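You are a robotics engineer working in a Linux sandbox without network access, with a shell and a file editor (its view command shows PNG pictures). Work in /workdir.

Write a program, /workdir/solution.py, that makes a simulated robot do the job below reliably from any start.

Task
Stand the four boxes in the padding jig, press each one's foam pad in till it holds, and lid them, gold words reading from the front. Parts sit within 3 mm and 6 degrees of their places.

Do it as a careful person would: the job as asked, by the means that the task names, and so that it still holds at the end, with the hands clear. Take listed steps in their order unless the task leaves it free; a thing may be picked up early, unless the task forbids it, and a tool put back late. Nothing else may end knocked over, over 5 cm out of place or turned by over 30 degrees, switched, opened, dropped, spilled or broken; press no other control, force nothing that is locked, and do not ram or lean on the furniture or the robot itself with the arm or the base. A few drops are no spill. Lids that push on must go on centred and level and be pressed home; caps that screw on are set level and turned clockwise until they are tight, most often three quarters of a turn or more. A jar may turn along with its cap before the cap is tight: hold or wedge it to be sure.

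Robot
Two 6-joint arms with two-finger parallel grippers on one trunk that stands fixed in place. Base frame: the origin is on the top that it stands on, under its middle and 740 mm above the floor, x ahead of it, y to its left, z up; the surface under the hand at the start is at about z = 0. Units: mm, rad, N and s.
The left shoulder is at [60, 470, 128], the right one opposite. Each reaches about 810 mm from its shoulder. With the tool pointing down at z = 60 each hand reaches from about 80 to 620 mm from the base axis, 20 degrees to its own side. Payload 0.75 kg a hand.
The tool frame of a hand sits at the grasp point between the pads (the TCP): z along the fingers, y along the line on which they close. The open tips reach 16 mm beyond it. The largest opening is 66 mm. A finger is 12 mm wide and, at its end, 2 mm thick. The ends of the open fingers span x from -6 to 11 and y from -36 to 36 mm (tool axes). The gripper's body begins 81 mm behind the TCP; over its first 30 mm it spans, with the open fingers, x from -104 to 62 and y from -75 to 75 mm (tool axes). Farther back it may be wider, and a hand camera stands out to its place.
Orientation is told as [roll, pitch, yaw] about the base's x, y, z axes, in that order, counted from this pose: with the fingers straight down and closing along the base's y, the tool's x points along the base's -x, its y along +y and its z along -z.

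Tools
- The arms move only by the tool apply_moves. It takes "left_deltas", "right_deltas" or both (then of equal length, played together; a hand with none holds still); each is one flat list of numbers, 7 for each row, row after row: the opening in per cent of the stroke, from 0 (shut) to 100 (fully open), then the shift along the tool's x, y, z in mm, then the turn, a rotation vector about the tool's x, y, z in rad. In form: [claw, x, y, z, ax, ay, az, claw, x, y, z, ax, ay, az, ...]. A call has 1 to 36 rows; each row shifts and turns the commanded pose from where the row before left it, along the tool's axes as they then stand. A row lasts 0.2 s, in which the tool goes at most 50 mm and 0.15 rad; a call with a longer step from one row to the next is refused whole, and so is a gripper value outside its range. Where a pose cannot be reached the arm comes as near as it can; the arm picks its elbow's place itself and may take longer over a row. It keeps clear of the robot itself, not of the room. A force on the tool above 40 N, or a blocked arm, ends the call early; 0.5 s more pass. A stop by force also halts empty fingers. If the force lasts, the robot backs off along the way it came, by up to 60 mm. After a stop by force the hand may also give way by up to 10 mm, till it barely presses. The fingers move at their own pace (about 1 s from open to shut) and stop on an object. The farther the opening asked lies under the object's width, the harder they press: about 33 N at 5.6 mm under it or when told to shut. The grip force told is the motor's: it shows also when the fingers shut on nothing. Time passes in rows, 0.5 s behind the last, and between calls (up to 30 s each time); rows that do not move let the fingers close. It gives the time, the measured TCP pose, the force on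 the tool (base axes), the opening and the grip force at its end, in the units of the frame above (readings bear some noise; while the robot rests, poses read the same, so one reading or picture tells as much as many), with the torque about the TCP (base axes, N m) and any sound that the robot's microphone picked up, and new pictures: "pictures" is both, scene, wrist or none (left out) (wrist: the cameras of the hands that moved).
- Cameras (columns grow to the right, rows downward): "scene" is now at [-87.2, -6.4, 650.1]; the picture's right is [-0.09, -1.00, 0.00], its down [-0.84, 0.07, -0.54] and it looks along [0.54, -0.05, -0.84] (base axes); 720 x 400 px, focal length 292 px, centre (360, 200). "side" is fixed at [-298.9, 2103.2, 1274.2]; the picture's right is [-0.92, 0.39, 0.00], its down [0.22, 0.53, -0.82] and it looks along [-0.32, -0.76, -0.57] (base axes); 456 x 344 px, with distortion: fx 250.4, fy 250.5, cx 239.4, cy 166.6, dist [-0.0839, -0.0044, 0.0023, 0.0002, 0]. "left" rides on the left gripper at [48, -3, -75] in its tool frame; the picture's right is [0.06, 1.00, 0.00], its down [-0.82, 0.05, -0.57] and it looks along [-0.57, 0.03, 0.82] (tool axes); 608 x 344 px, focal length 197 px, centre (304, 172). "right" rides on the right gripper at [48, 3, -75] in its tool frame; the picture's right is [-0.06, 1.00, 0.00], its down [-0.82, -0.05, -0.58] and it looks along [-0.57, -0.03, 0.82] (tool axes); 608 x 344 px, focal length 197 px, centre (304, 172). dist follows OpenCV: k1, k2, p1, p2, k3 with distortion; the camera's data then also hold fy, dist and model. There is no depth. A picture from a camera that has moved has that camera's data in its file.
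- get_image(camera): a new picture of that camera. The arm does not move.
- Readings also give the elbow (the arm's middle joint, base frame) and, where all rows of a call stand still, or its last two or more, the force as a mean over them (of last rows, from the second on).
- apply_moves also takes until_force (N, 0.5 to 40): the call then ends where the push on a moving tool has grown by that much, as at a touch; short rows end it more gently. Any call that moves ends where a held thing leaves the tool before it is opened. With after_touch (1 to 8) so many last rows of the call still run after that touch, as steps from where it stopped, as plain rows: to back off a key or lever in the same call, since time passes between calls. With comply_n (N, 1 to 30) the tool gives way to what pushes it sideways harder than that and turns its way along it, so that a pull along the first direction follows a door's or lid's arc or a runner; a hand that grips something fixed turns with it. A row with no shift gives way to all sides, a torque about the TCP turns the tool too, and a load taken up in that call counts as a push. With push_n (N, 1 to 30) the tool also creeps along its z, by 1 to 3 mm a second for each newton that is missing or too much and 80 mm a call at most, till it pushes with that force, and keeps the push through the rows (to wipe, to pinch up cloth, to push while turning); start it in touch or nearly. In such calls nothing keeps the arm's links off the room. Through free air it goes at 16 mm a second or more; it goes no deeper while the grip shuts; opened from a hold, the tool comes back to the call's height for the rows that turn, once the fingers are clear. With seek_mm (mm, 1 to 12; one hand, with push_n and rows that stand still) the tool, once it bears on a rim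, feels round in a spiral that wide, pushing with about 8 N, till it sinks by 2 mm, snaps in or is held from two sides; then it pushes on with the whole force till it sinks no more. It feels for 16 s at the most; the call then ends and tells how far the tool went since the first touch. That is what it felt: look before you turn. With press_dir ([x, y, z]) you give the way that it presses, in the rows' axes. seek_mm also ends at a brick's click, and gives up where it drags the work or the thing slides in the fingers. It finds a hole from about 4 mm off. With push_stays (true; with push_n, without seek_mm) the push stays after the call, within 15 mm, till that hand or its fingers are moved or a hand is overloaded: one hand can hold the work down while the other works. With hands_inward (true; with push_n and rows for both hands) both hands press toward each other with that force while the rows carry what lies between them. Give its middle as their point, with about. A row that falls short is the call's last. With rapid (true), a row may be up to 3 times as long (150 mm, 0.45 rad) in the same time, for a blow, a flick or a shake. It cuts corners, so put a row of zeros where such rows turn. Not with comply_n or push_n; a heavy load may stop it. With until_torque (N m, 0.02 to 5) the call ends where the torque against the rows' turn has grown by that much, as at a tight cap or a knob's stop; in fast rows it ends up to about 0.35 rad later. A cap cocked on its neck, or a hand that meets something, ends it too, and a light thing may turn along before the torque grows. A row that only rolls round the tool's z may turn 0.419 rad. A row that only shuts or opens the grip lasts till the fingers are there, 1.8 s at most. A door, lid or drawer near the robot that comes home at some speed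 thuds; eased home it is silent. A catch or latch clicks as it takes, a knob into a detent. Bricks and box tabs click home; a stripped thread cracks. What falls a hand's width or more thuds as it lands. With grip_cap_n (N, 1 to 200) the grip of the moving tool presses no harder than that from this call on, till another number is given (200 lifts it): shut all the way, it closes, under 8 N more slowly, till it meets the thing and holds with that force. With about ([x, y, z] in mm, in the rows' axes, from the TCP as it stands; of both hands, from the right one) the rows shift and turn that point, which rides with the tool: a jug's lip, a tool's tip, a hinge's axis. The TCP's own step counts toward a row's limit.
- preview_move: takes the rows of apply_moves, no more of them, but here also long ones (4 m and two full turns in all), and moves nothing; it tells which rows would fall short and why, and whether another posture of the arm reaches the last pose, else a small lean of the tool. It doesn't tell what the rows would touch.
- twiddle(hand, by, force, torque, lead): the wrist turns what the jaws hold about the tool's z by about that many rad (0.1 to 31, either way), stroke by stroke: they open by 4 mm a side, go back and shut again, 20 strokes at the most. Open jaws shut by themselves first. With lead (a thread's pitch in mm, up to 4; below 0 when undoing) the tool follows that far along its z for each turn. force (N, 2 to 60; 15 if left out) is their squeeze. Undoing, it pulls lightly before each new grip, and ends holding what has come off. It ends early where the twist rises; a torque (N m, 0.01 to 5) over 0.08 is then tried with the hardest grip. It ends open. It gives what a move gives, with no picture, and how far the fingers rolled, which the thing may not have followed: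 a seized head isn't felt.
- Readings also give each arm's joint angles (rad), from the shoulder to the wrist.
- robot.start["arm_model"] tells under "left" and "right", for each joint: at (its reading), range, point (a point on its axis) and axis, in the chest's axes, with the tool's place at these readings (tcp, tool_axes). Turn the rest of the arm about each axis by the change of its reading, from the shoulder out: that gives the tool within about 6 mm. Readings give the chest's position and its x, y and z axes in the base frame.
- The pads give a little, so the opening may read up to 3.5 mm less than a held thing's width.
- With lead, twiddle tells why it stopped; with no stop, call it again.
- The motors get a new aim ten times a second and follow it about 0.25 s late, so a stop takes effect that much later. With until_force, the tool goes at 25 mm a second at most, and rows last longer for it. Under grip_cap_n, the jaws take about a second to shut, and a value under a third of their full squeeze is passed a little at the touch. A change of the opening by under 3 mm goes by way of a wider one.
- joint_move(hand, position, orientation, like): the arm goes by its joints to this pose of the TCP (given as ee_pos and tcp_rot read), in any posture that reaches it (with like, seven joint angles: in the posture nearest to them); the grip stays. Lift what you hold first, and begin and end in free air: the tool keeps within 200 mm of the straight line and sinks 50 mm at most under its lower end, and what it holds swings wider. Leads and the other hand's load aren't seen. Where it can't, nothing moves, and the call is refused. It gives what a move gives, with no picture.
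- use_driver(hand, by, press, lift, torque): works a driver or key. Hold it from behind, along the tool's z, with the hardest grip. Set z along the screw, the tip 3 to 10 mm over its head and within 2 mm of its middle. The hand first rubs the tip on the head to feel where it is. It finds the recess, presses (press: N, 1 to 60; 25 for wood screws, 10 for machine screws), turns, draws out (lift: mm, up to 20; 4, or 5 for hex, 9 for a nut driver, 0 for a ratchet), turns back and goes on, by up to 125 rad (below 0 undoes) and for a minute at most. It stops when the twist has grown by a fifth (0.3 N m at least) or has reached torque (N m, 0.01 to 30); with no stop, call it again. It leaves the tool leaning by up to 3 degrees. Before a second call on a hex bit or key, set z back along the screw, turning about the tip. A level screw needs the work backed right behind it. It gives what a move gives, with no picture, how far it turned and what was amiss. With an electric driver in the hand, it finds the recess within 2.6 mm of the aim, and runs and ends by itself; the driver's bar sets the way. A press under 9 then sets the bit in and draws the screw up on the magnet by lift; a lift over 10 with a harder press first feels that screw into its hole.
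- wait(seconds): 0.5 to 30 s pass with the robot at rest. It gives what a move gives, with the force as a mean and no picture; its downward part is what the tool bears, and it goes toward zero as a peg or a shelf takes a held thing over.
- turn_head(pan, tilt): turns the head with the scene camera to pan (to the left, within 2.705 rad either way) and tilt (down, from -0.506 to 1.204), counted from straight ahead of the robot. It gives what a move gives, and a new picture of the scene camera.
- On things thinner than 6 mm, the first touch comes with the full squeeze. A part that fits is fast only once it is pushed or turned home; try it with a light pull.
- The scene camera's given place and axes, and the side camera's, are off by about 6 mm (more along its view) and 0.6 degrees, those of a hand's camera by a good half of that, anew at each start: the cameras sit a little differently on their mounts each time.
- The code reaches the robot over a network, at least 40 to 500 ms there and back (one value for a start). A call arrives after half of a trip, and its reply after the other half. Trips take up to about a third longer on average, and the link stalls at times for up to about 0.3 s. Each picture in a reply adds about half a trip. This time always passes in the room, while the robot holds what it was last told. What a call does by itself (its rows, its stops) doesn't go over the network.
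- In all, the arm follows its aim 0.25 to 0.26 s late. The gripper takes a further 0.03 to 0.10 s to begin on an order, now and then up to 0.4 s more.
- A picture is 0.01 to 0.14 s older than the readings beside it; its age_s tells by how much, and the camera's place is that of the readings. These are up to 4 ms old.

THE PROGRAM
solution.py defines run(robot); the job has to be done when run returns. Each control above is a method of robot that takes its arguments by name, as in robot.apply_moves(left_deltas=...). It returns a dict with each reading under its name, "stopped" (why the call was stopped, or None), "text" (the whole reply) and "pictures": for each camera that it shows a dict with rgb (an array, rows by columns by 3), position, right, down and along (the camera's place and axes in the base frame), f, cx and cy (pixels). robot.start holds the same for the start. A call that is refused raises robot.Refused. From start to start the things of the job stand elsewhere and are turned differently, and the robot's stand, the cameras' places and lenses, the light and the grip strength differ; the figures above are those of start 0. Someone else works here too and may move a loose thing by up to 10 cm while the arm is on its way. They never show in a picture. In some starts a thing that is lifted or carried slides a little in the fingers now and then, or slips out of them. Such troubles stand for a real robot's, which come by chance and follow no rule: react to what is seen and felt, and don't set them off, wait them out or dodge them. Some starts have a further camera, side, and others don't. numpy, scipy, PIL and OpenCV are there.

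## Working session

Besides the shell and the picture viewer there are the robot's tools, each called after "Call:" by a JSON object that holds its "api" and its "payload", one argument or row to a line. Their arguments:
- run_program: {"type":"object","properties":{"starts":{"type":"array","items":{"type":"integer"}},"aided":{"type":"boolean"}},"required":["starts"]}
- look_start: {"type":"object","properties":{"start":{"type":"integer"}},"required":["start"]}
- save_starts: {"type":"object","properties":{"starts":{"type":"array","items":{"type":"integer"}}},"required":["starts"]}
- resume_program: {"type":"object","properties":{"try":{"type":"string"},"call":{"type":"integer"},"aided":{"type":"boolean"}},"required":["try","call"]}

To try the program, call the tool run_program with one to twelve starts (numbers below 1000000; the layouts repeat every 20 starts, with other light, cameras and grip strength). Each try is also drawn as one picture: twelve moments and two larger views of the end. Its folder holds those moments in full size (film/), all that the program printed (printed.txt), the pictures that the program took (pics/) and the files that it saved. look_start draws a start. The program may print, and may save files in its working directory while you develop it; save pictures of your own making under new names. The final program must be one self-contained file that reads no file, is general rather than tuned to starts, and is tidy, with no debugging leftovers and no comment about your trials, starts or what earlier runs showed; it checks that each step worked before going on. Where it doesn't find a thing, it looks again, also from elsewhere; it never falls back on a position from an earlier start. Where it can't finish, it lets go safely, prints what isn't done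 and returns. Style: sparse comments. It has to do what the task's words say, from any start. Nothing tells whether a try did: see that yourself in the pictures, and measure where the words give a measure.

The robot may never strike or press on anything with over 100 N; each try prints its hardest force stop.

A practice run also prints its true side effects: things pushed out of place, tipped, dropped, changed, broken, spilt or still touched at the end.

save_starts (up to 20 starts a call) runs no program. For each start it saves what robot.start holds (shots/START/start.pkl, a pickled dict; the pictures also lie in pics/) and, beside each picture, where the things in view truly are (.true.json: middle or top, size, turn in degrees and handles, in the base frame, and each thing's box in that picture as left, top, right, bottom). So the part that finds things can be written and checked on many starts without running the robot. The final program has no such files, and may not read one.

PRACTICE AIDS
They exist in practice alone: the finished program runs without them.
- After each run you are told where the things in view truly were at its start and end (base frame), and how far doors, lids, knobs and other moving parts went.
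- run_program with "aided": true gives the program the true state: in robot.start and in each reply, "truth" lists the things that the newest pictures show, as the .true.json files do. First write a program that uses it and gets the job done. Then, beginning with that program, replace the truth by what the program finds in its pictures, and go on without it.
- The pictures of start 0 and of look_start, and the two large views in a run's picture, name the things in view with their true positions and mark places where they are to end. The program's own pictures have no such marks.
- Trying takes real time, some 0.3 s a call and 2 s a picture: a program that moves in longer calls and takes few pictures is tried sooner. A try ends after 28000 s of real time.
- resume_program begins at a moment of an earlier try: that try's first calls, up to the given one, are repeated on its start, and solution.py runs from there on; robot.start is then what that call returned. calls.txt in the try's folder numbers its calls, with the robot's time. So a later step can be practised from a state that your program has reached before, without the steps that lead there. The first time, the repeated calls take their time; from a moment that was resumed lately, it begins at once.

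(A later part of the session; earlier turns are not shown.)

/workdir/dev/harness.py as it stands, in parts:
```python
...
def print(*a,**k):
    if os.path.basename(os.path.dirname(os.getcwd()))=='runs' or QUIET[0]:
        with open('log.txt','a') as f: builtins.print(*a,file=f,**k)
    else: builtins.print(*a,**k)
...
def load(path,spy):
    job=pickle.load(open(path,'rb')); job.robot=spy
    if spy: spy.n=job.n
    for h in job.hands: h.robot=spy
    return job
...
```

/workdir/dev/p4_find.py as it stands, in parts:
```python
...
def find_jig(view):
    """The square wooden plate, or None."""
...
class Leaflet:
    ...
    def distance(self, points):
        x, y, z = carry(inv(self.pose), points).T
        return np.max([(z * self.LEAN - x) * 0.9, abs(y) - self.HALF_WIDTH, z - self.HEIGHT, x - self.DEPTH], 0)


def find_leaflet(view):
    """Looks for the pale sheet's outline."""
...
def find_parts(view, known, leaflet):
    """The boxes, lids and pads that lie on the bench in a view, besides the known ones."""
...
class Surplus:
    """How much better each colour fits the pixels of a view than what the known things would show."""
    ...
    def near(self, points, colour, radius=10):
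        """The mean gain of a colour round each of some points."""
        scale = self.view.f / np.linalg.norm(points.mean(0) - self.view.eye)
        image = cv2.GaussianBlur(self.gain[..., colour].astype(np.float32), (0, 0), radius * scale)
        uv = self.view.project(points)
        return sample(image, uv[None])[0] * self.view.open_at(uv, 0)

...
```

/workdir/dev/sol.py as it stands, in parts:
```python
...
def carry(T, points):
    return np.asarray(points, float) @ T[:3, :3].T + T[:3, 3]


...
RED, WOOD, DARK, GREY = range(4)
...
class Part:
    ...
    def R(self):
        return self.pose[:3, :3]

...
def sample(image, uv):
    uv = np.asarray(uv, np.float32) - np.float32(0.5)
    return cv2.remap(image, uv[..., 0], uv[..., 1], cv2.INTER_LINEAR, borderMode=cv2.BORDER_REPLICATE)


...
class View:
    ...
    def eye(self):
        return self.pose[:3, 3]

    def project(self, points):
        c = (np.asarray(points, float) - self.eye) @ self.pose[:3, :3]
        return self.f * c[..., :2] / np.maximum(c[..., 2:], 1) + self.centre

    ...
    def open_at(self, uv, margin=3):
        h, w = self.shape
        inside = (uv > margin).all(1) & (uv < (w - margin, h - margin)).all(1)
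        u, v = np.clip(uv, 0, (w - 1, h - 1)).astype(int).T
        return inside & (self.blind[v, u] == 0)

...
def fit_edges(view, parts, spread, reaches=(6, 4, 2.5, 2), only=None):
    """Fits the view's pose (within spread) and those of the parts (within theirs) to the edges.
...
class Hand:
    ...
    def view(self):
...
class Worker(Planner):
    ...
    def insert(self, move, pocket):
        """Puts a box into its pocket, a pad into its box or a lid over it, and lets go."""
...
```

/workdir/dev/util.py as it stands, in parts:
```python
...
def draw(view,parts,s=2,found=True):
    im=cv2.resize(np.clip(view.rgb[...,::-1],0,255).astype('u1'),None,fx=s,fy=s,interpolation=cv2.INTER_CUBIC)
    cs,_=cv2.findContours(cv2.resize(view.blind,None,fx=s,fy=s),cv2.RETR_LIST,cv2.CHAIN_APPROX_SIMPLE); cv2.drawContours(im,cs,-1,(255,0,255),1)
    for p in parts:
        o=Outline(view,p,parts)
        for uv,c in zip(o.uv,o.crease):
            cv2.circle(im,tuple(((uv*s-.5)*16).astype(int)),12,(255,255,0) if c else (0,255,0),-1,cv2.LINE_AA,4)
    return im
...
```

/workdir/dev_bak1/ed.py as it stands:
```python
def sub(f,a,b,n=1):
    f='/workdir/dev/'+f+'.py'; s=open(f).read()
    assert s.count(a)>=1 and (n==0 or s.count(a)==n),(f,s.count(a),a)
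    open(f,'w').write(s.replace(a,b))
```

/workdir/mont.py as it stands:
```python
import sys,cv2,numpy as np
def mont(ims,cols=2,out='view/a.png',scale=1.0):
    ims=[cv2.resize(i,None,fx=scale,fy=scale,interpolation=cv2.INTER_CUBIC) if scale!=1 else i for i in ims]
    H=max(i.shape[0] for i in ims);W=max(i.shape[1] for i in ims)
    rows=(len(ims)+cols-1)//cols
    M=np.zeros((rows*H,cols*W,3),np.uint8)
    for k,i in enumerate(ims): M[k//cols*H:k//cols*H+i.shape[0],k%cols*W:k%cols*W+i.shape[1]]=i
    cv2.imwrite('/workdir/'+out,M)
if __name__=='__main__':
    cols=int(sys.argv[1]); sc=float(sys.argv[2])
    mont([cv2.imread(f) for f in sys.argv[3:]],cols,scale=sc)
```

```bash
cd /workdir && P=runs/035_start190/pics; python3 mont.py 2 1 $P/029_left.png $P/040_right.png $P/042_right.png $P/043_right.png $P/045_right.png $P/047_right.png $P/108_right.png $P/109_right.png; cp view/a.png view/d.png; sed -n 1,125p dev/p8_job.py; cat dev/harness.py | head -150; cat dev/full.py
```

```text
# ---------------------------------------------------------------- handling

SQUEEZE = {'box': 14, 'lid': 14, 'pad': 8}
TOLERANCE = {'box': 1.0, 'lid': 0.6, 'pad': 0.8}
ENTERED = {'box': 5.0, 'lid': 3.5, 'pad': 2.5}
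HOVER = 4.5
RETRY_OFFSETS = [(0, 0), (0, 0), (0.9, 0), (-0.9, 0), (0, 0.9), (0, -0.9)]


class Worker(Planner):
    """The handling of single parts."""

    def above(self, part, grasp, height):
        """The grasp's pose, raised till the fingertips are that high over the part and its neighbours."""
        pose = part.pose @ grasp
        tips = carry(pose, finger_points(STROKE, (0,)))
        top = max(other.corners()[:, 2].max() - 4 * (other is not part) for other in self.things
                  if other is part or other.distance(tips).min() < 14)
        return shifted(pose, rising(pose) * (top + height - tips[:, 2].min()) / rising(pose)[2])

    def nearest_hand(self, place):
        return min(self.hands, key=lambda hand: np.linalg.norm(hand.shoulder - place))

    def look_round(self, place):
        """Looks at a place from up to three sides."""
        hand, count = self.nearest_hand(place), 0
        ahead = np.arctan2(*(place - hand.shoulder)[1::-1])
        hand.opening = STROKE
        for angle in (60, 0, -60, 30, -30, 100, -100):
            R = downward(ahead + angle * DEG, 20 * DEG)
            pose = frame(R, np.r_[place[:2] + 40 * unit(R[:2, 0]), 150])
            if count < 3 and self.comfort(hand, pose, None, 0) >= 0:
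                count += 1
                self.travel(hand, pose, pictures='wrist')
                yield self.look(hand) or hand.view()

    def sight(self, hand, part):
        view = self.look(hand)
        if view and not (part.checked or part.held or part.astray) and part.found < 0.88:
            recentre(view, part, self.things)
            hand.learn(view.pose @ inv(hand.camera))
        if view is None or part.found < (0.4 if part.astray else 0.5 if part.held else 0.6):
            raise Trouble(f'the {part} is not where it was', part)
        return view

    def inspect(self, part, goals):
        """Takes a close look at a part, and at the way its top is turned."""
        ways = self.moves(part, goals) if part.upright else []
        looks = [(move.score, move.hand, move.grasp) for move in ways[:1]] or [
            (self.comfort(hand, part.pose @ grasp, part) + hand.ease(part.pose @ grasp), hand, grasp)
            for hand in self.hands for _, grasp, _ in self.in_reach(hand, part)]
        if not looks:
            raise Trouble(f'the {part} is out of reach', part)
        _, hand, grasp = max(looks, key=lambda look: look[0])
        hand.opening = STROKE
        self.travel(hand, self.above(part, grasp, 42), pictures='wrist')
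        view = self.sight(hand, part)
        if abs(part.R[2, 2]) > 0.8 and shows_top(view, part) != part.upright:
            part.pose = part.pose @ frame(turn(Y * np.pi))
        part.checked = True

    def pick(self, move):
        hand, part = move.hand, move.part
        hand.opening = move.opening
        if np.linalg.norm(gap(hand.pose, self.above(part, move.grasp, 42)) * (1, 1, 1, 60, 60, 60)) > 25:
            self.travel(hand, self.above(part, move.grasp, 42), pictures='wrist')
            self.sight(hand, part)
        room = self.clearance(carry(part.pose @ move.grasp, finger_points(move.opening)))
        self.line_up(hand, lambda: self.above(part, move.grasp, 9), np.clip(0.4 * room, 0.7, 1.8), part)
        up = rising(part.pose @ move.grasp)
        drop = gap(part.pose @ move.grasp, hand.pose)[:3] @ up - 0.5
        if not hand.shift(-drop * up, int(drop / 6) + 1, until_force=12):
            raise Trouble(f'the fingers met something at the {part}', part)
        hand.set_opening(0, SQUEEZE[part.kind])
        hand.take(part, squared(inv(hand.pose) @ part.pose))
        hand.lift(max(24, drop), pictures='wrist')
        self.look(hand)

    def line_up(self, hand, goal, tolerance, part):
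        """Brings the tool to goal(), which changes with what is seen of the part."""
        def miss():
            off = gap(hand.pose, goal())
            return max(np.linalg.norm(off[:2]), np.linalg.norm(off[3:]) * 45, abs(off[2]) / 4)

        for limit in tolerance * np.array([1, 1.2, 1.5, 2]):
            for repeat in range(5):
                hand.approach(goal())
                if miss() < limit * (0.85 + 0.1 * repeat):
                    break
            self.sight(hand, part)
            if miss() < 1.25 * limit:
                return
        if miss() > 3:
            raise Trouble(f'the {hand.side} hand could not be lined up')

    def set_down(self, move, rest):
        """Puts the load on the bench; it comes to lie at rest."""
        hand, part = move.hand, move.part
        self.travel(hand, shifted(move.goal, 16 * Z) @ inv(hand.grip), pictures='wrist')
        self.look(hand)
        off = (part.p - move.goal[:3, 3]) * (1, 1, 0)
        hand.shift(-Z * (part.corners()[:, 2].min() + 2), 5, until_force=7)
        hand.let_go()
        hand.set_opening(STROKE, 5)
        part.pose = shifted(rest, off)
        if abs(hand.pose[2, 1]) > 0.3:
            hand.shift(-25 * unit(hand.pose[:3, 2] * (1, 1, 0)), 3)
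        hand.lift(30)

    def fetch(self, part, goal):
        """Rights a part, hands it across if need be, and picks it up for its goal."""
        for _ in range(8):
            goals = variants(part, goal)
            if not part.checked and not part.astray:
                self.inspect(part, goals)
            if part.upright and not part.astray:
                moves = self.moves(part, goals)
                if moves:
                    move = moves[self.setbacks // 2 % len(moves)]
                    self.pick(move)
                    return move
            turns = not part.upright and not part.astray and self.turn_over(part)
            move, rest = turns or (self.relay(part, goals), None)
            self.pick(move)
            self.set_down(move, move.goal if rest is None else rest)
import sys,pickle,os,traceback,time
sys.path.insert(0,'/workdir/dev')
import sol
from sol import *
np.set_printoptions(precision=2,suppress=True,linewidth=200)
import builtins
def print(*a,**k):
    if os.path.basename(os.path.dirname(os.getcwd()))=='runs' or QUIET[0]:
        with open('log.txt','a') as f: builtins.print(*a,file=f,**k)
    else: builtins.print(*a,**k)
QUIET=[False]
sol.print=print
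class Spy:
    def __init__(s,robot): QUIET[0]=True; s.r=robot; s.start=robot.start; s.Refused=robot.Refused; s.n=0; s.truth=None
    def __getattr__(s,name):
        if name.startswith('__'): raise AttributeError(name)
        f=getattr(s.r,name)
        def g(**k):
            r=f(**k); s.n+=1
            if r.get('truth'): s.truth=r['truth']
            extra={a:b for a,b in r.items() if a not in KNOWN and not a.startswith('stopped') and not a.startswith(('left_','right_')) and 'joints allow' not in a}
            o={a:b for a,b in k.items() if not a.endswith('deltas') and a not in('pictures','like','position','orientation')}
            h='left' if 'left_deltas' in k or k.get('hand')=='left' else 'right'
            if name=='apply_moves' and (o or extra or r['stopped']):
                print(f'  #{s.n}',h,o,'pos',r[h+'_ee_pos'],'F',r[h+'_ft_force'],'w',r[h+'_gripper_width'],r[h+'_grip_force'],'STOP '+str(r['stopped']) if r['stopped'] else '',extra or '')
            elif extra and name!='preview_move': print(f'  #{s.n}',name,extra)
            return r
        return g
KNOWN={'stopped','text','t','chest position','chest axes','head pan, tilt','truth','pictures'}
def draw(view,parts,s=1.5):
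    im=cv2.resize(np.clip(view.rgb[...,::-1],0,255).astype('u1'),None,fx=s,fy=s,interpolation=cv2.INTER_CUBIC)
    for p in parts:
        o=Outline(view,p,parts)
        for uv,c in zip(o.uv,o.crease):
            cv2.circle(im,tuple(((uv*s-.5)*16).astype(int)),10,(255,255,0) if p.held else (0,255,0),-1,cv2.LINE_AA,4)
    return im
LAST={}
_fit=sol.fit_edges
def fit(view,parts,*a,**k):
    _fit(view,parts,*a,**k); LAST['view'],LAST['parts']=view,parts
sol.fit_edges=fit
_look=sol.Bench.look
def look(self,hand,*a,**k):
    n=self.robot.n; p0=hand.pose
    if hand.picture is None: hand.fresh_picture(); n=self.robot.n
    if os.environ.get('KEEP','1')=='1': save(self,f'look{n:03d}',True)
    v=_look(self,hand,*a,**k); g=gap(p0,hand.pose)
    txt=' '.join(f'{p.style[:1]}{p.kind}{"*" if p.held else ""}:{p.found:.2f}/{p.shown:.0f}' for p in self.things if p.shown>8)
    print(f'  look#{n} {hand.side[0]} {"" if v else "UNSURE"} at {hand.pose[:3,3]} d {g[:3]} {g[3:]/DEG} | {txt}'+(f' | grip {hand.grip[:3,3]} {turn_of(square(hand.grip))/DEG}' if hand.load else ''))
    im=draw(LAST['view'],LAST['parts']); cv2.putText(im,str(n),(5,500),0,.8,(0,255,255),2); cv2.imwrite(f'look{n:03d}.jpg',im)
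    return v
def square(T):
    R=T[:3,:3]; return R@np.round(R).T if abs(abs(np.linalg.det(np.round(R)))-1)<.1 else R
sol.Bench.look=look
def save(job,name,pic=False):
    r=job.robot; keep=[(h.reply,h.picture) for h in job.hands]
    job.robot=None; job.n=r.n
    for h in job.hands:
        h.robot=None; h.reply={}
        if not pic: h.picture=None
    pickle.dump(job,open(name+'.pkl','wb'))
    job.robot=r
    for h,(a,b) in zip(job.hands,keep): h.robot=r; h.reply,h.picture=a,b
    if not pic: print('saved',name,'at call',r.n)
def load(path,spy):
    job=pickle.load(open(path,'rb')); job.robot=spy
    if spy: spy.n=job.n
    for h in job.hands: h.robot=spy
    return job
def truth(job,name):
    return [(t['centre'],t['yaw'],t['tilt']) for t in job.robot.truth or [] if t['name']==name]
_step=sol.Job.step
STOP=[12]
class Done(BaseException): pass
def step(self):
    if len(self.filled)>=STOP[0]: raise Done
    before=set(self.filled); print('STEP',self.steps()[0],'call',self.robot.n)
    try: _step(self)
    except Trouble: raise
    except Exception: print(traceback.format_exc()); raise
    for k in set(self.filled)-before:
        p=self.filled[k]; print('TRUTH',truth(self,f'{p.style} {"box lid" if p.kind=="lid" else p.kind}'),'mine',p.p)
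    save(self,f's{len(self.filled)}')
sol.Job.step=step
_stock=sol.Job.take_stock
def stock(self,doubted):
    if RESUMED[0]: RESUMED[0]=False; return
    try: _stock(self,doubted)
    except Trouble: raise
    except Exception: print(traceback.format_exc()); raise
    print('  loose',' '.join(f'{p}{p.p.round()}{"" if p.upright else "!"}{"~" if p.astray else ""}' for p in self.loose))
    save(self,f'k{self.robot.n}')
sol.Job.take_stock=stock
RESUMED=[False]
_stray=sol.find_stray
SPY=[None]
def stray(key,surpluses,known,place):
    t=time.time(); p=_stray(key,surpluses,known,place)
    if SPY[0]:
        n=SPY[0].n; views=[s.view for s in surpluses]
        pickle.dump((key,views,known,place,SPY[0].job.leaflet,SPY[0].truth),open(f'stray{n:03d}.pkl','wb'))
        p.held=True; cv2.imwrite(f'stray{n:03d}.jpg',np.hstack([draw(v,known+[p],1) for v in views])); p.held=False
        print(f'  stray#{n} took {time.time()-t:.1f}','TRUTH',[(t['centre'],t['yaw'],t['tilt']) for t in SPY[0].truth or [] if np.linalg.norm(np.subtract(t['centre'],p.p))<30 and t['name'].split()[-1]==p.kind])
    return p
sol.find_stray=stray
DROPS={}
RNG=np.random.default_rng(1)
_approach=sol.Hand.approach
def approach(self,goal,via=(),**k):
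    job=SPY[0].job if SPY[0] else None
    todo=DROPS.get(len(job.filled)) if job else None
    if todo and self.load and job.jig.distance(goal[None,:3,3]*(1,1,0))[0]<30:
        d=todo[0]
        if d[0]>0: d[0]-=1
        else:
            todo.pop(0); _approach(self,nudged(goal,np.r_[d[1:4],0,0,d[4]*DEG]),via); print('DROP',d,self.load.p)
            part=self.let_go(); self.set_opening(STROKE); raise Trouble('test drop',part)
    return _approach(self,goal,via,**k)
sol.Hand.approach=approach
def drive(job):
    SPY[0]=job.robot; job.robot.job=job
    try: job.work(); job.finish()
    except Done: pass
    except Exception: print(traceback.format_exc())
    print('END',len(job.filled),'call',job.robot.n)
def resume(robot,path,edit=None):
    job=load(path,Spy(robot)); RESUMED[0]=True
    job.setbacks=0
    for h in job.hands: h.__dict__.setdefault('trusted',h.error)
    for p in job.things:
        q=Part(p.style,p.kind,p.pose)
        for a,b in q.__dict__.items(): p.__dict__.setdefault(a,b)
    if edit: edit(job)
    drive(job)
_look0=_look

_lift=sol.Hand.lift
def lift(self,height,**k):
    a=self.pose; q=self.q; r=_lift(self,height,**k)
    print('  lift',self.side[0],round(height),'moved',gap(a,self.pose)[:3],'dq',((self.q-q)*1000).round(),'lag',(np.linalg.solve(self.chain.forward(self.q)[1],gap(self.command,self.read))*1000).round(),(self.lag*1000).round())
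    return r
sol.Hand.lift=lift
def whole(robot):
    drive(Job(Spy(robot)))
import sys; sys.path.insert(0,'/workdir/dev')
from harness import whole as run
```

View /workdir/view/d.png

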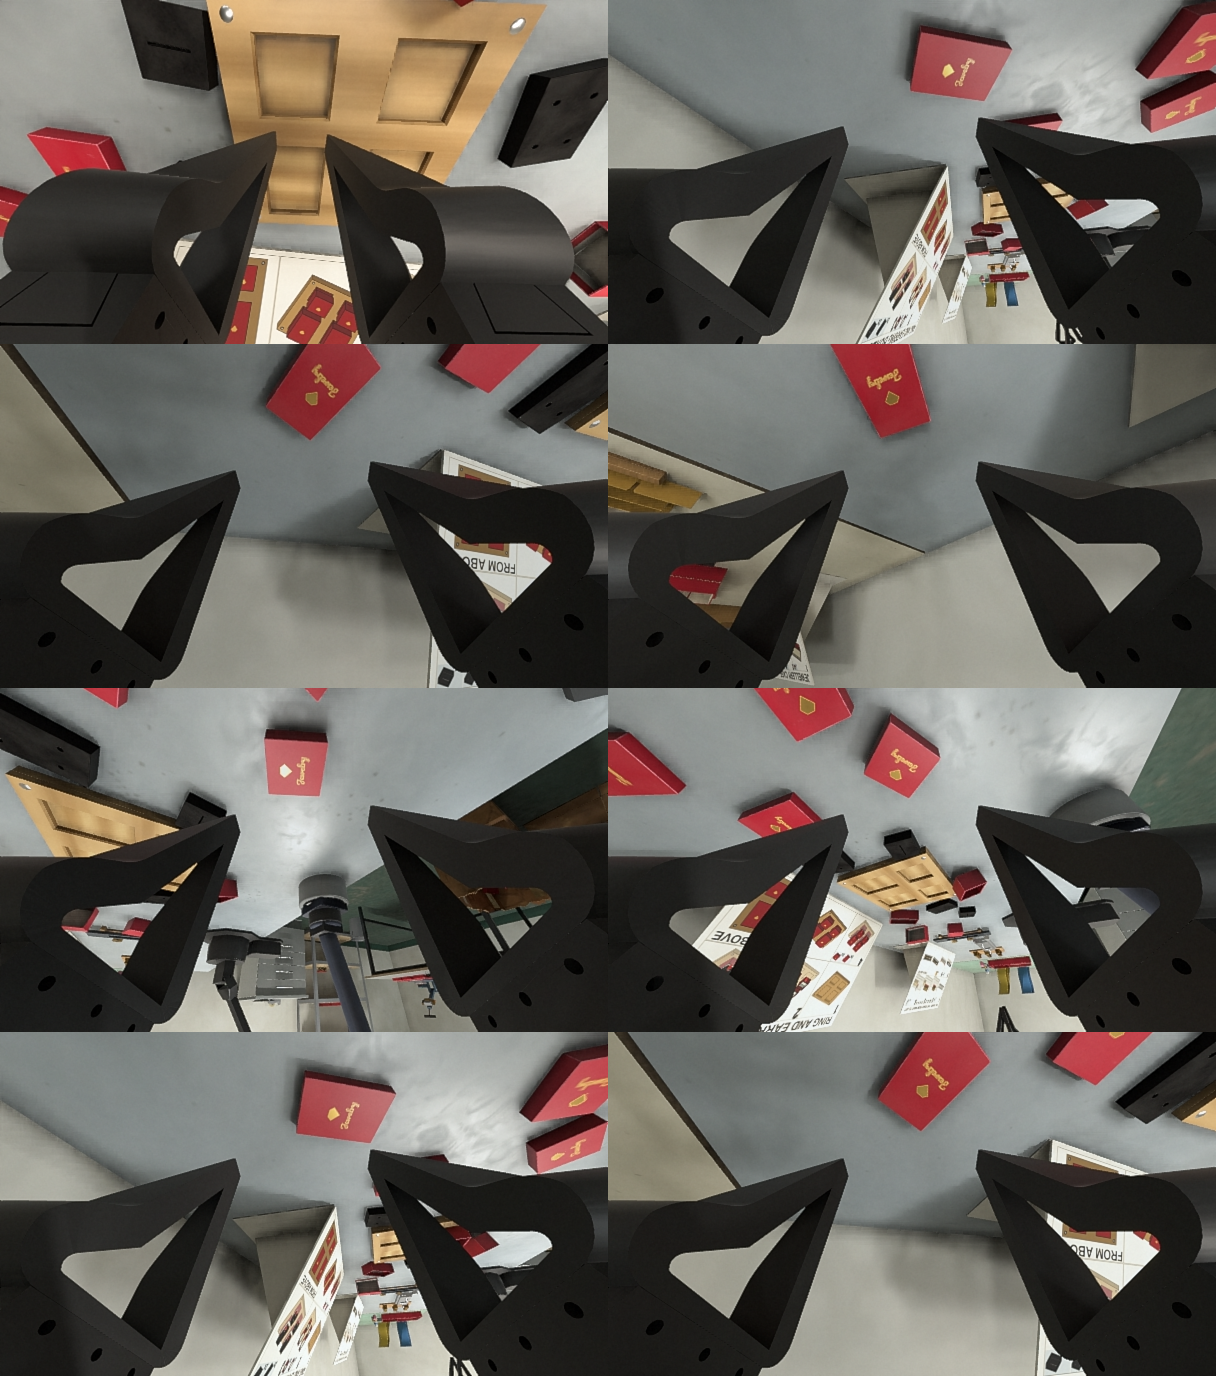

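```bash
cd /workdir && cat dev/util.py; cat runs/035_start190/pics/036_scene.json | head -40; cat > dev/t43.py <<'E'
import sys,json; sys.path.insert(0,'/workdir/dev')
from harness import *
sys.path.insert(0,'/workdir'); from mont import mont
def pic(run,name):
    j=json.load(open(f'/workdir/runs/{run}/pics/{name}.json')); 
    return j, cv2.imread(f'/workdir/runs/{run}/pics/{name}.png')[...,::-1]
j,im=pic('035_start190','036_scene'); print(j)
E
python3 dev/t43.py
```

```text
import pickle,sys,json,glob,os,time
sys.path.insert(0,'/workdir')
from mont import mont
for _f in sorted(glob.glob('/workdir/dev/p[0-9]_*.py')): exec(compile(open(_f).read(),_f,'exec'))
np.set_printoptions(precision=2,suppress=True,linewidth=200)
def truth_parts(things):
    out=[]
    for t in things:
        w=t['name'].split()
        if w[0] not in('ring','earring'): continue
        R=turn(Z*t['yaw']*DEG)
        if t['tilt']>135: R=R@turn(Y*np.pi)
        elif t['tilt']>45: R=R@turn(Y*np.pi/2)
        out.append(Part(w[0],w[-1],frame(R,t['centre'])))
    return out
def draw(view,parts,s=2,found=True):
    im=cv2.resize(np.clip(view.rgb[...,::-1],0,255).astype('u1'),None,fx=s,fy=s,interpolation=cv2.INTER_CUBIC)
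    cs,_=cv2.findContours(cv2.resize(view.blind,None,fx=s,fy=s),cv2.RETR_LIST,cv2.CHAIN_APPROX_SIMPLE); cv2.drawContours(im,cs,-1,(255,0,255),1)
    for p in parts:
        o=Outline(view,p,parts)
        for uv,c in zip(o.uv,o.crease):
            cv2.circle(im,tuple(((uv*s-.5)*16).astype(int)),12,(255,255,0) if c else (0,255,0),-1,cv2.LINE_AA,4)
    return im
def read_tcp(r,h): return frame(Rotation.from_euler('xyz',r[h+'_tcp_rot']).as_matrix()@DOWN,r[h+'_ee_pos'])
{"position": [-90.6, 0.1, 646.2], "right": [0.0011, -1.0, 0.0], "down": [-0.8674, -0.0009, -0.4976], "along": [0.4976, 0.0005, -0.8674], "f": 259.6, "cx": 360.0, "cy": 200.0, "age_s": 0.016}{'position': [-90.6, 0.1, 646.2], 'right': [0.0011, -1.0, 0.0], 'down': [-0.8674, -0.0009, -0.4976], 'along': [0.4976, 0.0005, -0.8674], 'f': 259.6, 'cx': 360.0, 'cy': 200.0, 'age_s': 0.016}
```

```bash
cd /workdir && cat > dev/t43.py <<'E'
exec(open('/workdir/dev/util.py').read())
def pic(run,name):
    j=json.load(open(f'/workdir/runs/{run}/pics/{name}.json')); j['rgb']=cv2.imread(f'/workdir/runs/{run}/pics/{name}.png')[...,::-1].copy()
    return j
if __name__=='__main__':
    v=View(pic('035_start190','013_scene')); jig=find_jig(v); leaf=find_leaflet(v); ims=[]
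    for n in ('013','036','037','038','039'):
        v=View(pic('035_start190',n+'_scene')); jig.spread=np.zeros(6)
        fit_edges(v,[jig],np.array([4,4,4,.004,.004,.004]),(4,2.5,2))
        ps=find_parts(v,[jig],leaf); print(n)
        for p in sorted(ps,key=lambda p:-p.match):
            if p.colour==RED: print('  ',p,p.p,p.R[2],f'match {p.match:.2f} found {p.found:.2f} shown {p.shown:.0f}', 'depth %.1f'%-jig.distance(carry(p.pose,p.edges[:,:3])).min())
        c=(v.project(jig.p)*4).astype(int); ims.append(draw(v,[jig]+ps,4)[max(0,c[1]-200):c[1]+280,c[0]-480:c[0]+480])
    mont(ims[1:],2,scale=.7)
E
python3 dev/t43.py
```

```text
013
   earring box [404.05 198.77  14.  ] [0. 0. 1.] match 0.96 found 0.95 shown 41 depth -20.0
   earring lid [ 363.51 -205.93    8.  ] [0. 0. 1.] match 0.91 found 0.99 shown 24 depth -116.5
   earring lid [ 440.18 -333.27    8.  ] [0. 0. 1.] match 0.91 found 1.00 shown 20 depth -234.3
   ring lid [ 223.2  -289.61   10.  ] [0. 0. 1.] match 0.89 found 1.00 shown 27 depth -202.4
   ring lid [ 185.34 -203.83   10.  ] [0. 0. 1.] match 0.87 found 1.00 shown 24 depth -112.0
   ring box [315.56 410.17  17.  ] [-0.  0. -1.] match 0.84 found 1.00 shown 25 depth -243.1
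   ring box [156.79 102.24  17.  ] [0. 0. 1.] match 0.83 found 0.94 shown 36 depth -31.4
   earring box [442.78 364.33  25.  ] [-1.  0.  0.] match 0.76 found 1.00 shown 28 depth -210.3
036
   earring box [404.49 198.69  14.  ] [0. 0. 1.] match 0.96 found 0.94 shown 41 depth -20.1
   earring lid [ 363.99 -205.84    8.  ] [0. 0. 1.] match 0.92 found 0.99 shown 24 depth -116.3
   earring lid [ 440.52 -333.28    8.  ] [0. 0. 1.] match 0.91 found 1.00 shown 20 depth -234.4
   ring lid [ 223.57 -289.52   10.  ] [0. 0. 1.] match 0.89 found 1.00 shown 27 depth -202.2
   ring lid [ 185.7  -203.79   10.  ] [0. 0. 1.] match 0.87 found 1.00 shown 24 depth -111.8
   ring box [315.9  410.28  17.  ] [-0.  0. -1.] match 0.83 found 1.00 shown 25 depth -243.2
   earring box [443.11 364.26  25.  ] [-1.  0.  0.] match 0.77 found 1.00 shown 28 depth -210.6
037
   earring box [404.12 199.54  14.  ] [0. 0. 1.] match 0.96 found 0.96 shown 42 depth -20.7
   earring lid [ 440.37 -333.43    8.  ] [0. 0. 1.] match 0.93 found 0.98 shown 23 depth -234.6
   earring lid [ 364.24 -206.3     8.  ] [0. 0. 1.] match 0.91 found 1.00 shown 27 depth -117.0
   ring lid [ 223.68 -290.08   10.  ] [0. 0. 1.] match 0.90 found 1.00 shown 31 depth -202.7
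   ring lid [ 185.47 -204.25   10.  ] [0. 0. 1.] match 0.88 found 1.00 shown 26 depth -112.4
   ring box [315.77 410.91  17.  ] [-0.  0. -1.] match 0.84 found 1.00 shown 24 depth -243.9
   earring box [444.08 364.79  25.  ] [-1.  0.  0.] match 0.79 found 1.00 shown 27 depth -211.5
038
   earring box [404.19 199.29  14.  ] [0. 0. 1.] match 0.96 found 0.96 shown 45 depth -20.4
   earring lid [ 364.08 -206.39    8.  ] [0. 0. 1.] match 0.91 found 1.00 shown 23 depth -117.2
   earring lid [ 440.75 -333.36    8.  ] [0. 0. 1.] match 0.91 found 1.00 shown 19 depth -234.6
   ring lid [ 223.54 -289.95   10.  ] [0. 0. 1.] match 0.89 found 1.00 shown 25 depth -202.5
   ring lid [ 185.37 -204.39   10.  ] [0. 0. 1.] match 0.86 found 1.00 shown 24 depth -112.5
   ring box [315.66 410.81  17.  ] [-0.  0. -1.] match 0.85 found 1.00 shown 29 depth -243.7
   earring box [442.77 364.37  25.  ] [-1.  0.  0.] match 0.75 found 1.00 shown 32 depth -210.7
039
   earring box [404.4  198.83  14.  ] [0. 0. 1.] match 0.96 found 0.94 shown 41 depth -19.5
   earring lid [ 364.1  -205.75    8.  ] [0. 0. 1.] match 0.92 found 1.00 shown 24 depth -116.9
   earring lid [ 440.76 -333.82    8.  ] [0. 0. 1.] match 0.92 found 1.00 shown 19 depth -235.0
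   ring lid [ 223.8  -289.85   10.  ] [0. 0. 1.] match 0.90 found 1.00 shown 28 depth -202.4
   ring lid [ 185.72 -204.04   10.  ] [0. 0. 1.] match 0.88 found 1.00 shown 25 depth -112.1
   ring box [315.93 410.04  17.  ] [-0.  0. -1.] match 0.84 found 1.00 shown 25 depth -243.0
   earring box [443.21 364.18  25.  ] [-1.  0.  0.] match 0.77 found 1.00 shown 27 depth -210.7
```

View /workdir/view/a.png

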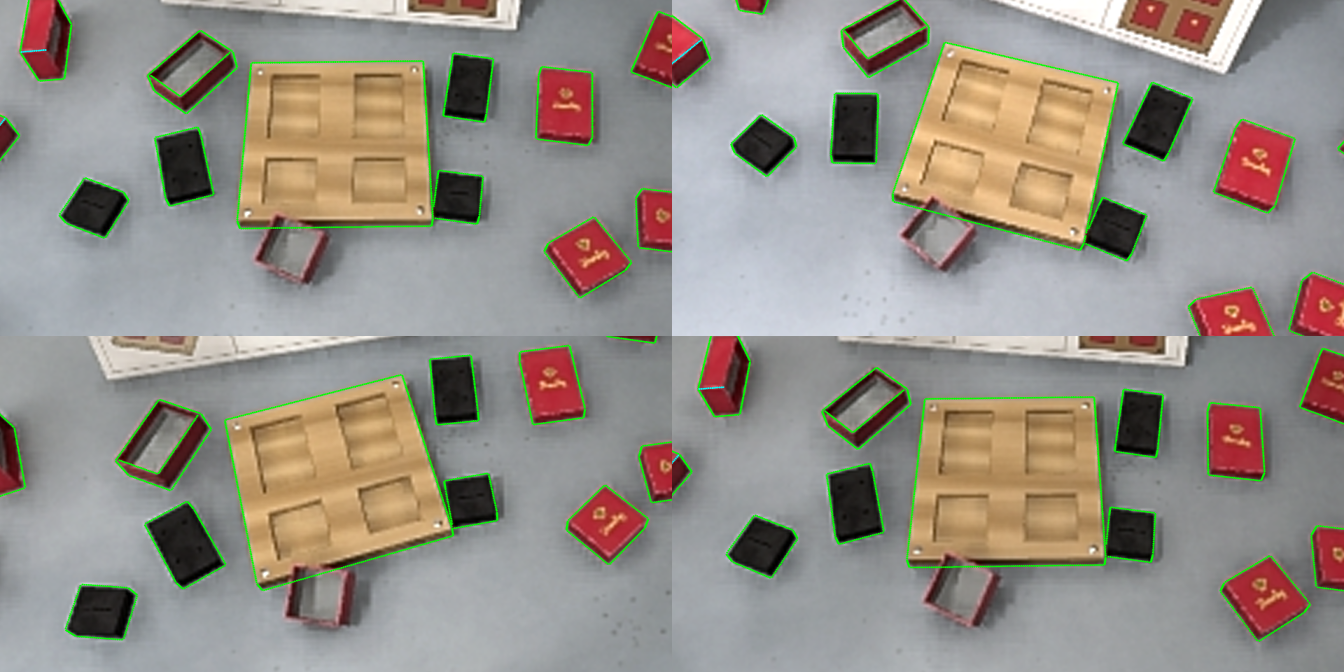

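```bash
cd /workdir && cat > dev/t44.py <<'E'
__name__='x'; exec(open('/workdir/dev/t43.py').read())
v=View(pic('035_start190','013_scene')); jig=find_jig(v); leaf=find_leaflet(v); ims=[]
v=View(pic('035_start190','036_scene')); jig.spread=np.zeros(6)
fit_edges(v,[jig],np.array([4,4,4,.004,.004,.004]),(4,2.5,2))
ps=find_parts(v,[jig],leaf)
S=Surplus(v,[jig]+ps,leaf)
grid = np.array(list(product(range(90, 480, 8), range(-440, 441, 8), [25])), float)
m0=S.near(grid,RED)
for last in (np.array([269,-5,60.]),jig.p):
    distance = np.linalg.norm((grid - last)[:, :2], axis=1)
    merit=m0+0.1 * (distance < 8) - 0.002 * distance.clip(0, 200)
    for _ in range(6):
        i=merit.argmax(); place=grid[i]; print(place,'%.2f %.2f'%(merit[i],m0[i])); merit[np.linalg.norm(grid - place, axis=1) < 70] = -np.inf
    print()
print('at box',m0[np.linalg.norm(grid-(190,78,25),axis=1)<30].max(), m0.max(), grid[m0.argmax()])
g=np.clip(128+127*S.gain[...,RED],0,255).astype('u1')
mont([cv2.cvtColor(g,8),(v.classes[...,::-1]*255).astype('u1')],1,scale=1.8)
E
python3 dev/t44.py; for n in 040 042 043 045 047 048 108 112 123 128 132 143 148; do python3 -c "
import json;print('$n',json.load(open('runs/035_start190/pics/${n}_right.json'))['position'])"; done; sed -n 20,50p runs/035_start190/calls.txt
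```

```text
[  90. -408.   25.] -0.40 -0.00
[ 474. -344.   25.] -0.40 -0.00
[ 90. 416.  25.] -0.40 -0.00
[ 178. -200.   25.] -0.40 -0.00
[ 474. -440.   25.] -0.40 -0.00
[ 346. -200.   25.] -0.41 -0.01

[  90. -408.   25.] -0.40 -0.00
[ 474. -344.   25.] -0.40 -0.00
[ 90. 416.  25.] -0.40 -0.00
[ 178. -200.   25.] -0.40 -0.00
[ 474. -440.   25.] -0.40 -0.00
[ 346. -200.   25.] -0.41 -0.01

at box -0.46537632 -1.4345726e-08 [  90. -408.   25.]
040 [452.7, -452.9, 201.3]
042 [364.4, -370.9, 198.0]
043 [393.1, -265.0, 200.9]
045 [236.7, -293.7, 197.5]
047 [125.0, -297.2, 201.1]
048 [60.3, -207.0, 200.0]
108 [445.9, -453.0, 196.7]
112 [233.2, -292.8, 197.1]
123 [192.6, -58.8, 232.1]
128 [258.6, -377.6, 199.4]
132 [446.9, -446.2, 198.9]
143 [438.6, -452.1, 197.4]
148 [128.6, -304.0, 198.7]
20 53.7 s apply_moves
21 55.2 s apply_moves
22 58.2 s apply_moves
23 59.6 s apply_moves
24 61.1 s apply_moves
25 62.0 s joint_move
26 67.7 s apply_moves
27 68.9 s turn_head
28 75.0 s turn_head
29 80.1 s turn_head
30 85.3 s turn_head
31 94.0 s apply_moves
32 98.5 s apply_moves
33 103.0 s apply_moves
34 112.2 s apply_moves
35 117.3 s apply_moves
36 121.9 s apply_moves
37 128.2 s apply_moves
38 131.7 s apply_moves
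39 137.0 s apply_moves
40 139.5 s apply_moves
41 140.3 s apply_moves
42 142.3 s apply_moves
43 144.5 s apply_moves
44 146.0 s apply_moves
45 153.3 s apply_moves
46 155.8 s apply_moves
47 156.9 s apply_moves
48 158.3 s apply_moves
49 159.5 s joint_move
50 165.4 s apply_moves
```

View /workdir/view/a.png

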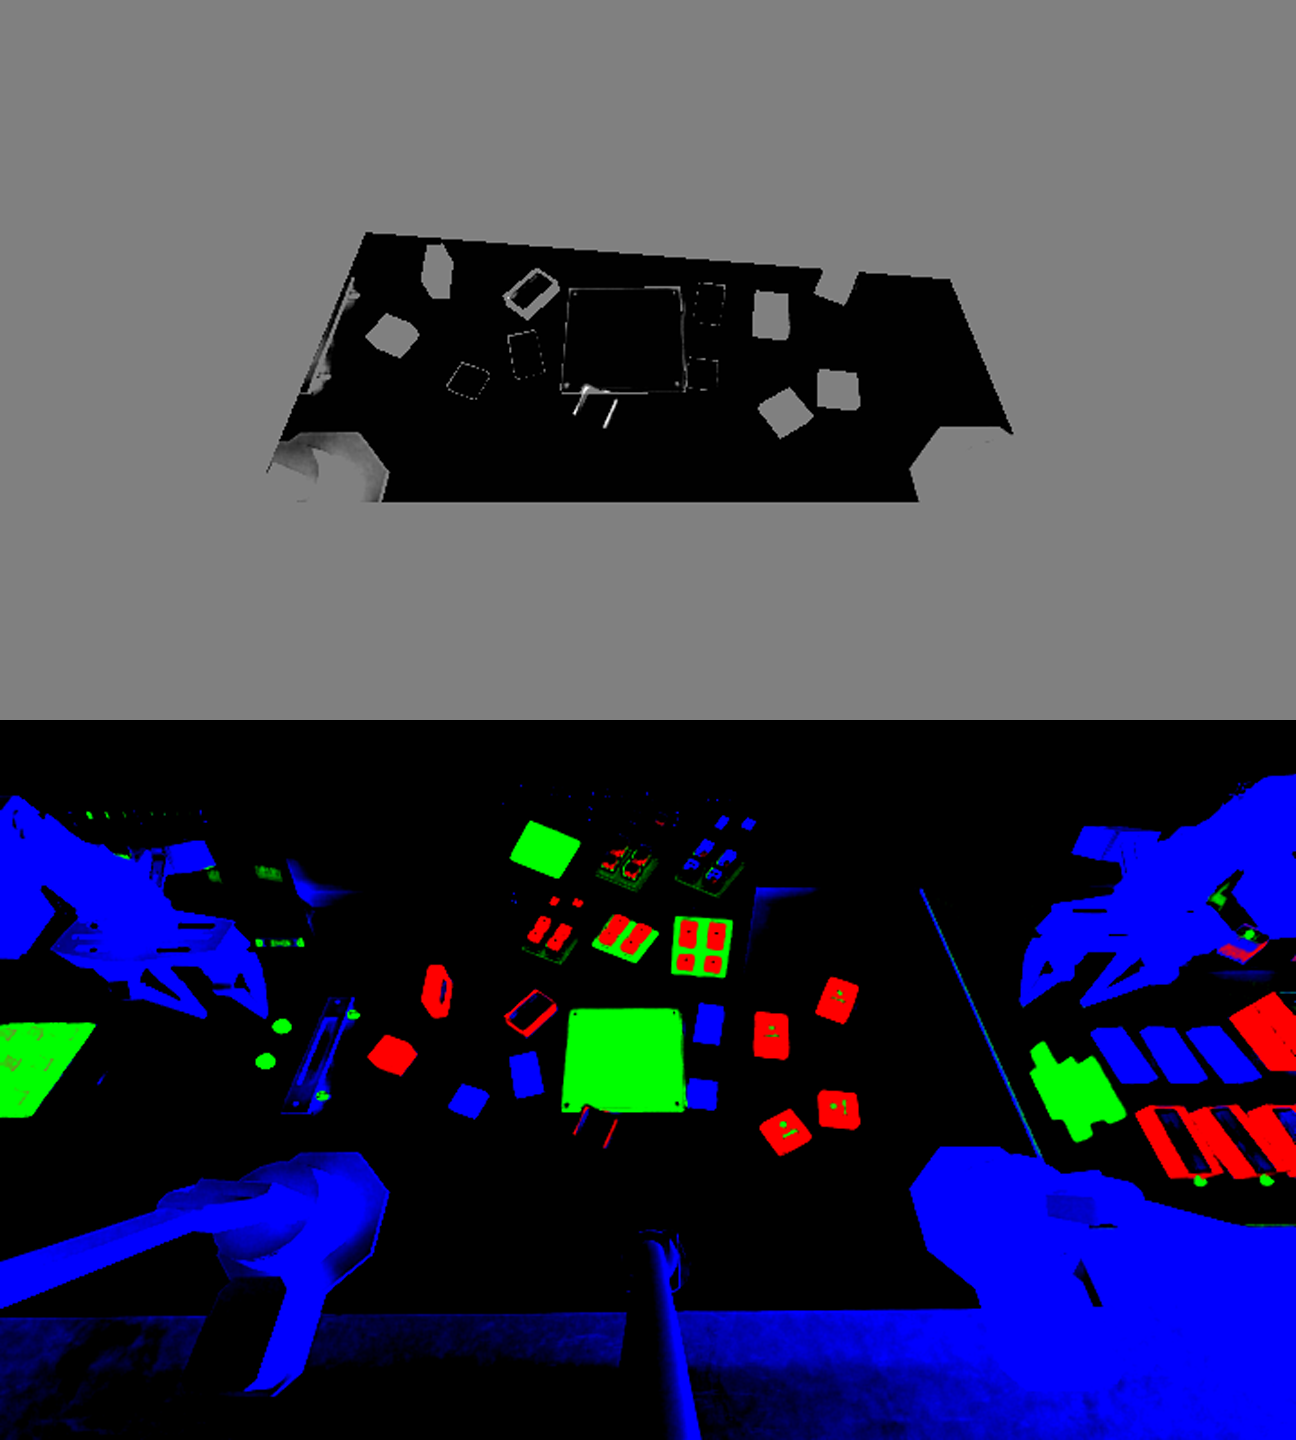

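```bash
cd /workdir && cat dev/ed.py; ls runs/*/stray*.pkl | wc -l; cat > dev/t45.py <<'E'
import sys,json,glob,re; sys.path.insert(0,'/workdir/dev')
from harness import *
def pic(f):
    j=json.load(open(f[:-4]+'.json')); j['rgb']=cv2.imread(f)[...,::-1].copy(); return j
grid = np.array(list(product(range(90, 480, 8), range(-440, 441, 8), [25])), float)
def near(S,colour,floor,radius=10):
    scale = S.view.f / np.linalg.norm(grid.mean(0) - S.view.eye)
    image = cv2.GaussianBlur(S.gain[..., colour].clip(floor).astype(np.float32), (0, 0), radius * scale)
    uv = S.view.project(grid); return sample(image, uv[None])[0] * S.view.open_at(uv, 0)
def rank(m0,last,true):
    d=np.linalg.norm((grid-last)[:,:2],axis=1); m=m0+.1*(d<8)-.002*d.clip(0,200); out=[]
    for k in range(12):
        p=grid[m.argmax()]; m[np.linalg.norm(grid-p,axis=1)<70]=-np.inf
        if np.linalg.norm((p-true)[:2])<60: return k,out
        out.append(p[:2].astype(int).tolist())
    return 99,out
cases=[]
for f in sorted(glob.glob('/workdir/runs/*/stray*.pkl')):
    d=os.path.dirname(f); n=int(re.findall(r'\d+',f)[-1])
    try: log=open(d+'/log.txt').read().split('\n')
    except: continue
    i=[k for k,l in enumerate(log) if l.startswith(f'  stray#{n} ')]
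    if not i: continue
    m=re.match(r'stray (\w+ \w+) \[(.*?)\] \[(.*?)\] (\S+) (\S+)',log[i[0]+1])
    if not m or float(m[4])<350 or float(m[5])<.55: continue
    sc=[g for g in sorted(glob.glob(d+'/pics/*_scene.png')) if int(os.path.basename(g)[:3])<n]
    if not sc: continue
    key,views,known,place,leaf,_=pickle.load(open(f,'rb')); true=np.array(m[2].split(),float)
    v=View(pic(sc[max(-4,-len(sc))])); known[0].spread=np.zeros(6); known[0].basis=np.eye(3)
    fit_edges(v,[known[0]],np.array([4,4,4,.004,.004,.004]),(4,2.5,2))
    S=Surplus(v,known,leaf); c=Part(*key,np.eye(4)).colour; last=known[0].p
    pos=near(S,c,0).clip(0); at=np.linalg.norm((grid-true)[:,:2],axis=1)<30
    r=[rank(m,last,true) for m in (near(S,c,-1),pos,np.sqrt(pos))]
    builtins.print(os.path.basename(d),n,key,true.round(),'cue %.2f'%pos[at].max(),[a for a,_ in r],r[2][1][:3])
E
python3 dev/t45.py
```

```text
def sub(f,a,b,n=1):
    f='/workdir/dev/'+f.replace('.py','')+'.py'; s=open(f).read()
    assert s.count(a)>=1 and (n==0 or s.count(a)==n),(f,s.count(a),a)
    open(f,'w').write(s.replace(a,b))
49
022_start24 179 ('ring', 'pad') [307. -14.  48.] cue 0.01 [99, 7, 8] [[90, 408], [90, -400], [130, 88]]
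024_start24 296 ('earring', 'pad') [352. -13.  34.] cue 0.00 [99, 5, 7] [[90, 416], [90, -400], [322, 224]]
024_start24 317 ('earring', 'pad') [352. -14.  34.] cue 0.01 [99, 5, 7] [[90, 416], [90, -400], [322, 224]]
024_start24 331 ('earring', 'pad') [353. -14.  34.] cue 0.01 [99, 5, 7] [[90, 416], [90, -400], [322, 224]]
025_start24 448 ('earring', 'lid') [368. -96.  36.] cue 0.24 [99, 3, 3] [[306, -72], [178, -176], [418, -392]]
025_start24 503 ('earring', 'lid') [347.  59.  17.] cue 0.02 [99, 6, 8] [[346, -24], [418, -392], [402, -296]]
026_start24 427 ('ring', 'lid') [ 294. -276.    6.] cue 0.98 [0, 0, 0] []
026_start24 442 ('ring', 'lid') [ 294. -276.    5.] cue 0.98 [0, 0, 0] []
026_start24 453 ('ring', 'lid') [ 293. -276.    6.] cue 0.98 [0, 0, 1] [[178, -176]]
026_start24 466 ('ring', 'lid') [ 294. -276.    5.] cue 0.98 [0, 0, 1] [[178, -176]]
027_start24 553 ('earring', 'lid') [ 279. -307.   43.] cue 0.60 [1, 1, 1] [[394, -296]]
027_start24 578 ('earring', 'lid') [ 296. -255.    2.] cue 0.97 [1, 1, 1] [[394, -296]]
029_start30 124 ('ring', 'pad') [246. -78.   9.] cue 0.96 [0, 0, 0] []
029_start30 132 ('ring', 'pad') [245. -79.  10.] cue 0.96 [0, 0, 0] []
029_start30 185 ('ring', 'pad') [261.  91.  44.] cue 0.00 [6, 10, 11] [[242, -72], [90, -408], [90, 416]]
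029_start30 235 ('ring', 'box') [253. 103.  31.] cue 0.64 [0, 0, 0] []
031_start37 258 ('ring', 'lid') [ 122. -322.   10.] cue 0.97 [1, 1, 1] [[338, 264]]
031_start38 222 ('earring', 'pad') [328.  86.  37.] cue 0.00 [7, 10, 99] [[314, -104], [226, -104], [90, -440]]
031_start40 86 ('earring', 'box') [356.  30.  28.] cue 0.00 [99, 2, 2] [[226, 376], [314, 176]]
031_start49 44 ('ring', 'box') [266. 372.  17.] cue 0.99 [0, 0, 0] []
031_start49 132 ('earring', 'box') [376.  78.  29.] cue 0.00 [99, 5, 9] [[266, 368], [394, 392], [282, 160]]
031_start49 367 ('earring', 'lid') [365.  73.  31.] cue 0.36 [4, 4, 4] [[138, -144], [338, -296], [186, -312]]
031_start55 539 ('ring', 'pad') [269. -98.  50.] cue 0.61 [4, 3, 0] []
031_start55 546 ('ring', 'box') [271. -99.  24.] cue 0.80 [0, 0, 0] []
032_start56 40 ('ring', 'box') [ 255. -103.   27.] cue 0.00 [99, 4, 6] [[154, 112], [306, -56], [378, 72]]
032_start58 49 ('ring', 'box') [120. 320.  15.] cue 0.99 [0, 0, 0] []
032_start60 151 ('ring', 'pad') [269.  80.  23.] cue 0.00 [6, 6, 8] [[90, 400], [90, -416], [122, -32]]
032_start63 45 ('ring', 'box') [139. 256.  17.] cue 1.00 [0, 0, 0] []
033_start70 70 ('ring', 'box') [237. 169.  26.] cue 0.00 [99, 10, 99] [[322, 416], [130, 104], [322, 40]]
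033_start70 245 ('earring', 'pad') [357.  -3.  37.] cue 0.00 [5, 5, 6] [[242, -72], [362, -96], [90, 424]]
033_start76 204 ('ring', 'box') [ 270. -107.   28.] cue 0.00 [99, 10, 99] [[178, 248], [402, 312], [330, 72]]
```

```bash
cd /workdir && sed -i 's/sc\[max(-4,-len(sc))\]/sc[-1]/; s/true.round(),/true.round(),os.path.basename(sc[-1])[:3],/' dev/t45.py && python3 dev/t45.py
```

```text
022_start24 179 ('ring', 'pad') [307. -14.  48.] 173 cue 0.04 [99, 8, 8] [[90, -408], [90, 408], [306, -104]]
024_start24 296 ('earring', 'pad') [352. -13.  34.] 295 cue 0.00 [99, 4, 5] [[90, -408], [98, 424], [322, 224]]
024_start24 317 ('earring', 'pad') [352. -14.  34.] 297 cue 0.00 [99, 6, 7] [[90, -408], [90, 408], [322, 224]]
024_start24 331 ('earring', 'pad') [353. -14.  34.] 297 cue 0.00 [99, 6, 7] [[90, -408], [90, 408], [322, 224]]
025_start24 448 ('earring', 'lid') [368. -96.  36.] 402 cue 0.23 [99, 3, 3] [[306, -72], [178, -176], [410, -392]]
025_start24 503 ('earring', 'lid') [347.  59.  17.] 454 cue 0.03 [99, 9, 10] [[346, -16], [402, -296], [410, -392]]
026_start24 427 ('ring', 'lid') [ 294. -276.    6.] 419 cue 0.98 [0, 0, 0] []
026_start24 442 ('ring', 'lid') [ 294. -276.    5.] 430 cue 0.98 [0, 0, 0] []
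026_start24 453 ('ring', 'lid') [ 293. -276.    6.] 445 cue 0.98 [0, 0, 1] [[178, -176]]
026_start24 466 ('ring', 'lid') [ 294. -276.    5.] 445 cue 0.98 [0, 0, 1] [[178, -176]]
027_start24 553 ('earring', 'lid') [ 279. -307.   43.] 540 cue 0.60 [1, 1, 1] [[394, -296]]
027_start24 578 ('earring', 'lid') [ 296. -255.    2.] 571 cue 0.96 [0, 0, 0] []
029_start30 124 ('ring', 'pad') [246. -78.   9.] 013 cue 0.96 [0, 0, 0] []
029_start30 132 ('ring', 'pad') [245. -79.  10.] 013 cue 0.96 [0, 0, 0] []
029_start30 185 ('ring', 'pad') [261.  91.  44.] 163 cue 0.00 [99, 10, 8] [[242, -72], [90, -408], [90, 416]]
029_start30 235 ('ring', 'box') [253. 103.  31.] 221 cue 0.65 [0, 0, 0] []
031_start37 258 ('ring', 'lid') [ 122. -322.   10.] 013 cue 0.97 [1, 1, 1] [[338, 264]]
031_start38 222 ('earring', 'pad') [328.  86.  37.] 013 cue 0.00 [6, 9, 99] [[314, -104], [226, -104], [90, 408]]
031_start40 86 ('earring', 'box') [356.  30.  28.] 013 cue 0.00 [99, 2, 2] [[226, 376], [314, 168]]
031_start49 44 ('ring', 'box') [266. 372.  17.] 013 cue 0.98 [0, 0, 0] []
031_start49 132 ('earring', 'box') [376.  78.  29.] 051 cue 0.00 [99, 5, 6] [[266, 368], [394, 392], [362, 184]]
031_start49 367 ('earring', 'lid') [365.  73.  31.] 161 cue 0.40 [4, 4, 4] [[186, -312], [338, -296], [138, -144]]
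031_start55 539 ('ring', 'pad') [269. -98.  50.] 512 cue 0.67 [3, 3, 0] []
031_start55 546 ('ring', 'box') [271. -99.  24.] 512 cue 0.78 [0, 0, 0] []
032_start56 40 ('ring', 'box') [ 255. -103.   27.] 013 cue 0.00 [99, 4, 5] [[154, 112], [306, -56], [226, 112]]
032_start58 49 ('ring', 'box') [120. 320.  15.] 045 cue 0.99 [0, 0, 0] []
032_start60 151 ('ring', 'pad') [269.  80.  23.] 013 cue 0.00 [6, 7, 8] [[90, 408], [90, -408], [122, -32]]
032_start63 45 ('ring', 'box') [139. 256.  17.] 015 cue 0.99 [0, 0, 0] []
033_start70 70 ('ring', 'box') [237. 169.  26.] 069 cue 0.99 [0, 0, 0] []
033_start70 245 ('earring', 'pad') [357.  -3.  37.] 083 cue 0.00 [5, 5, 6] [[242, -72], [362, -96], [90, 416]]
033_start76 204 ('ring', 'box') [ 270. -107.   28.] 140 cue 0.67 [0, 0, 0] []
```

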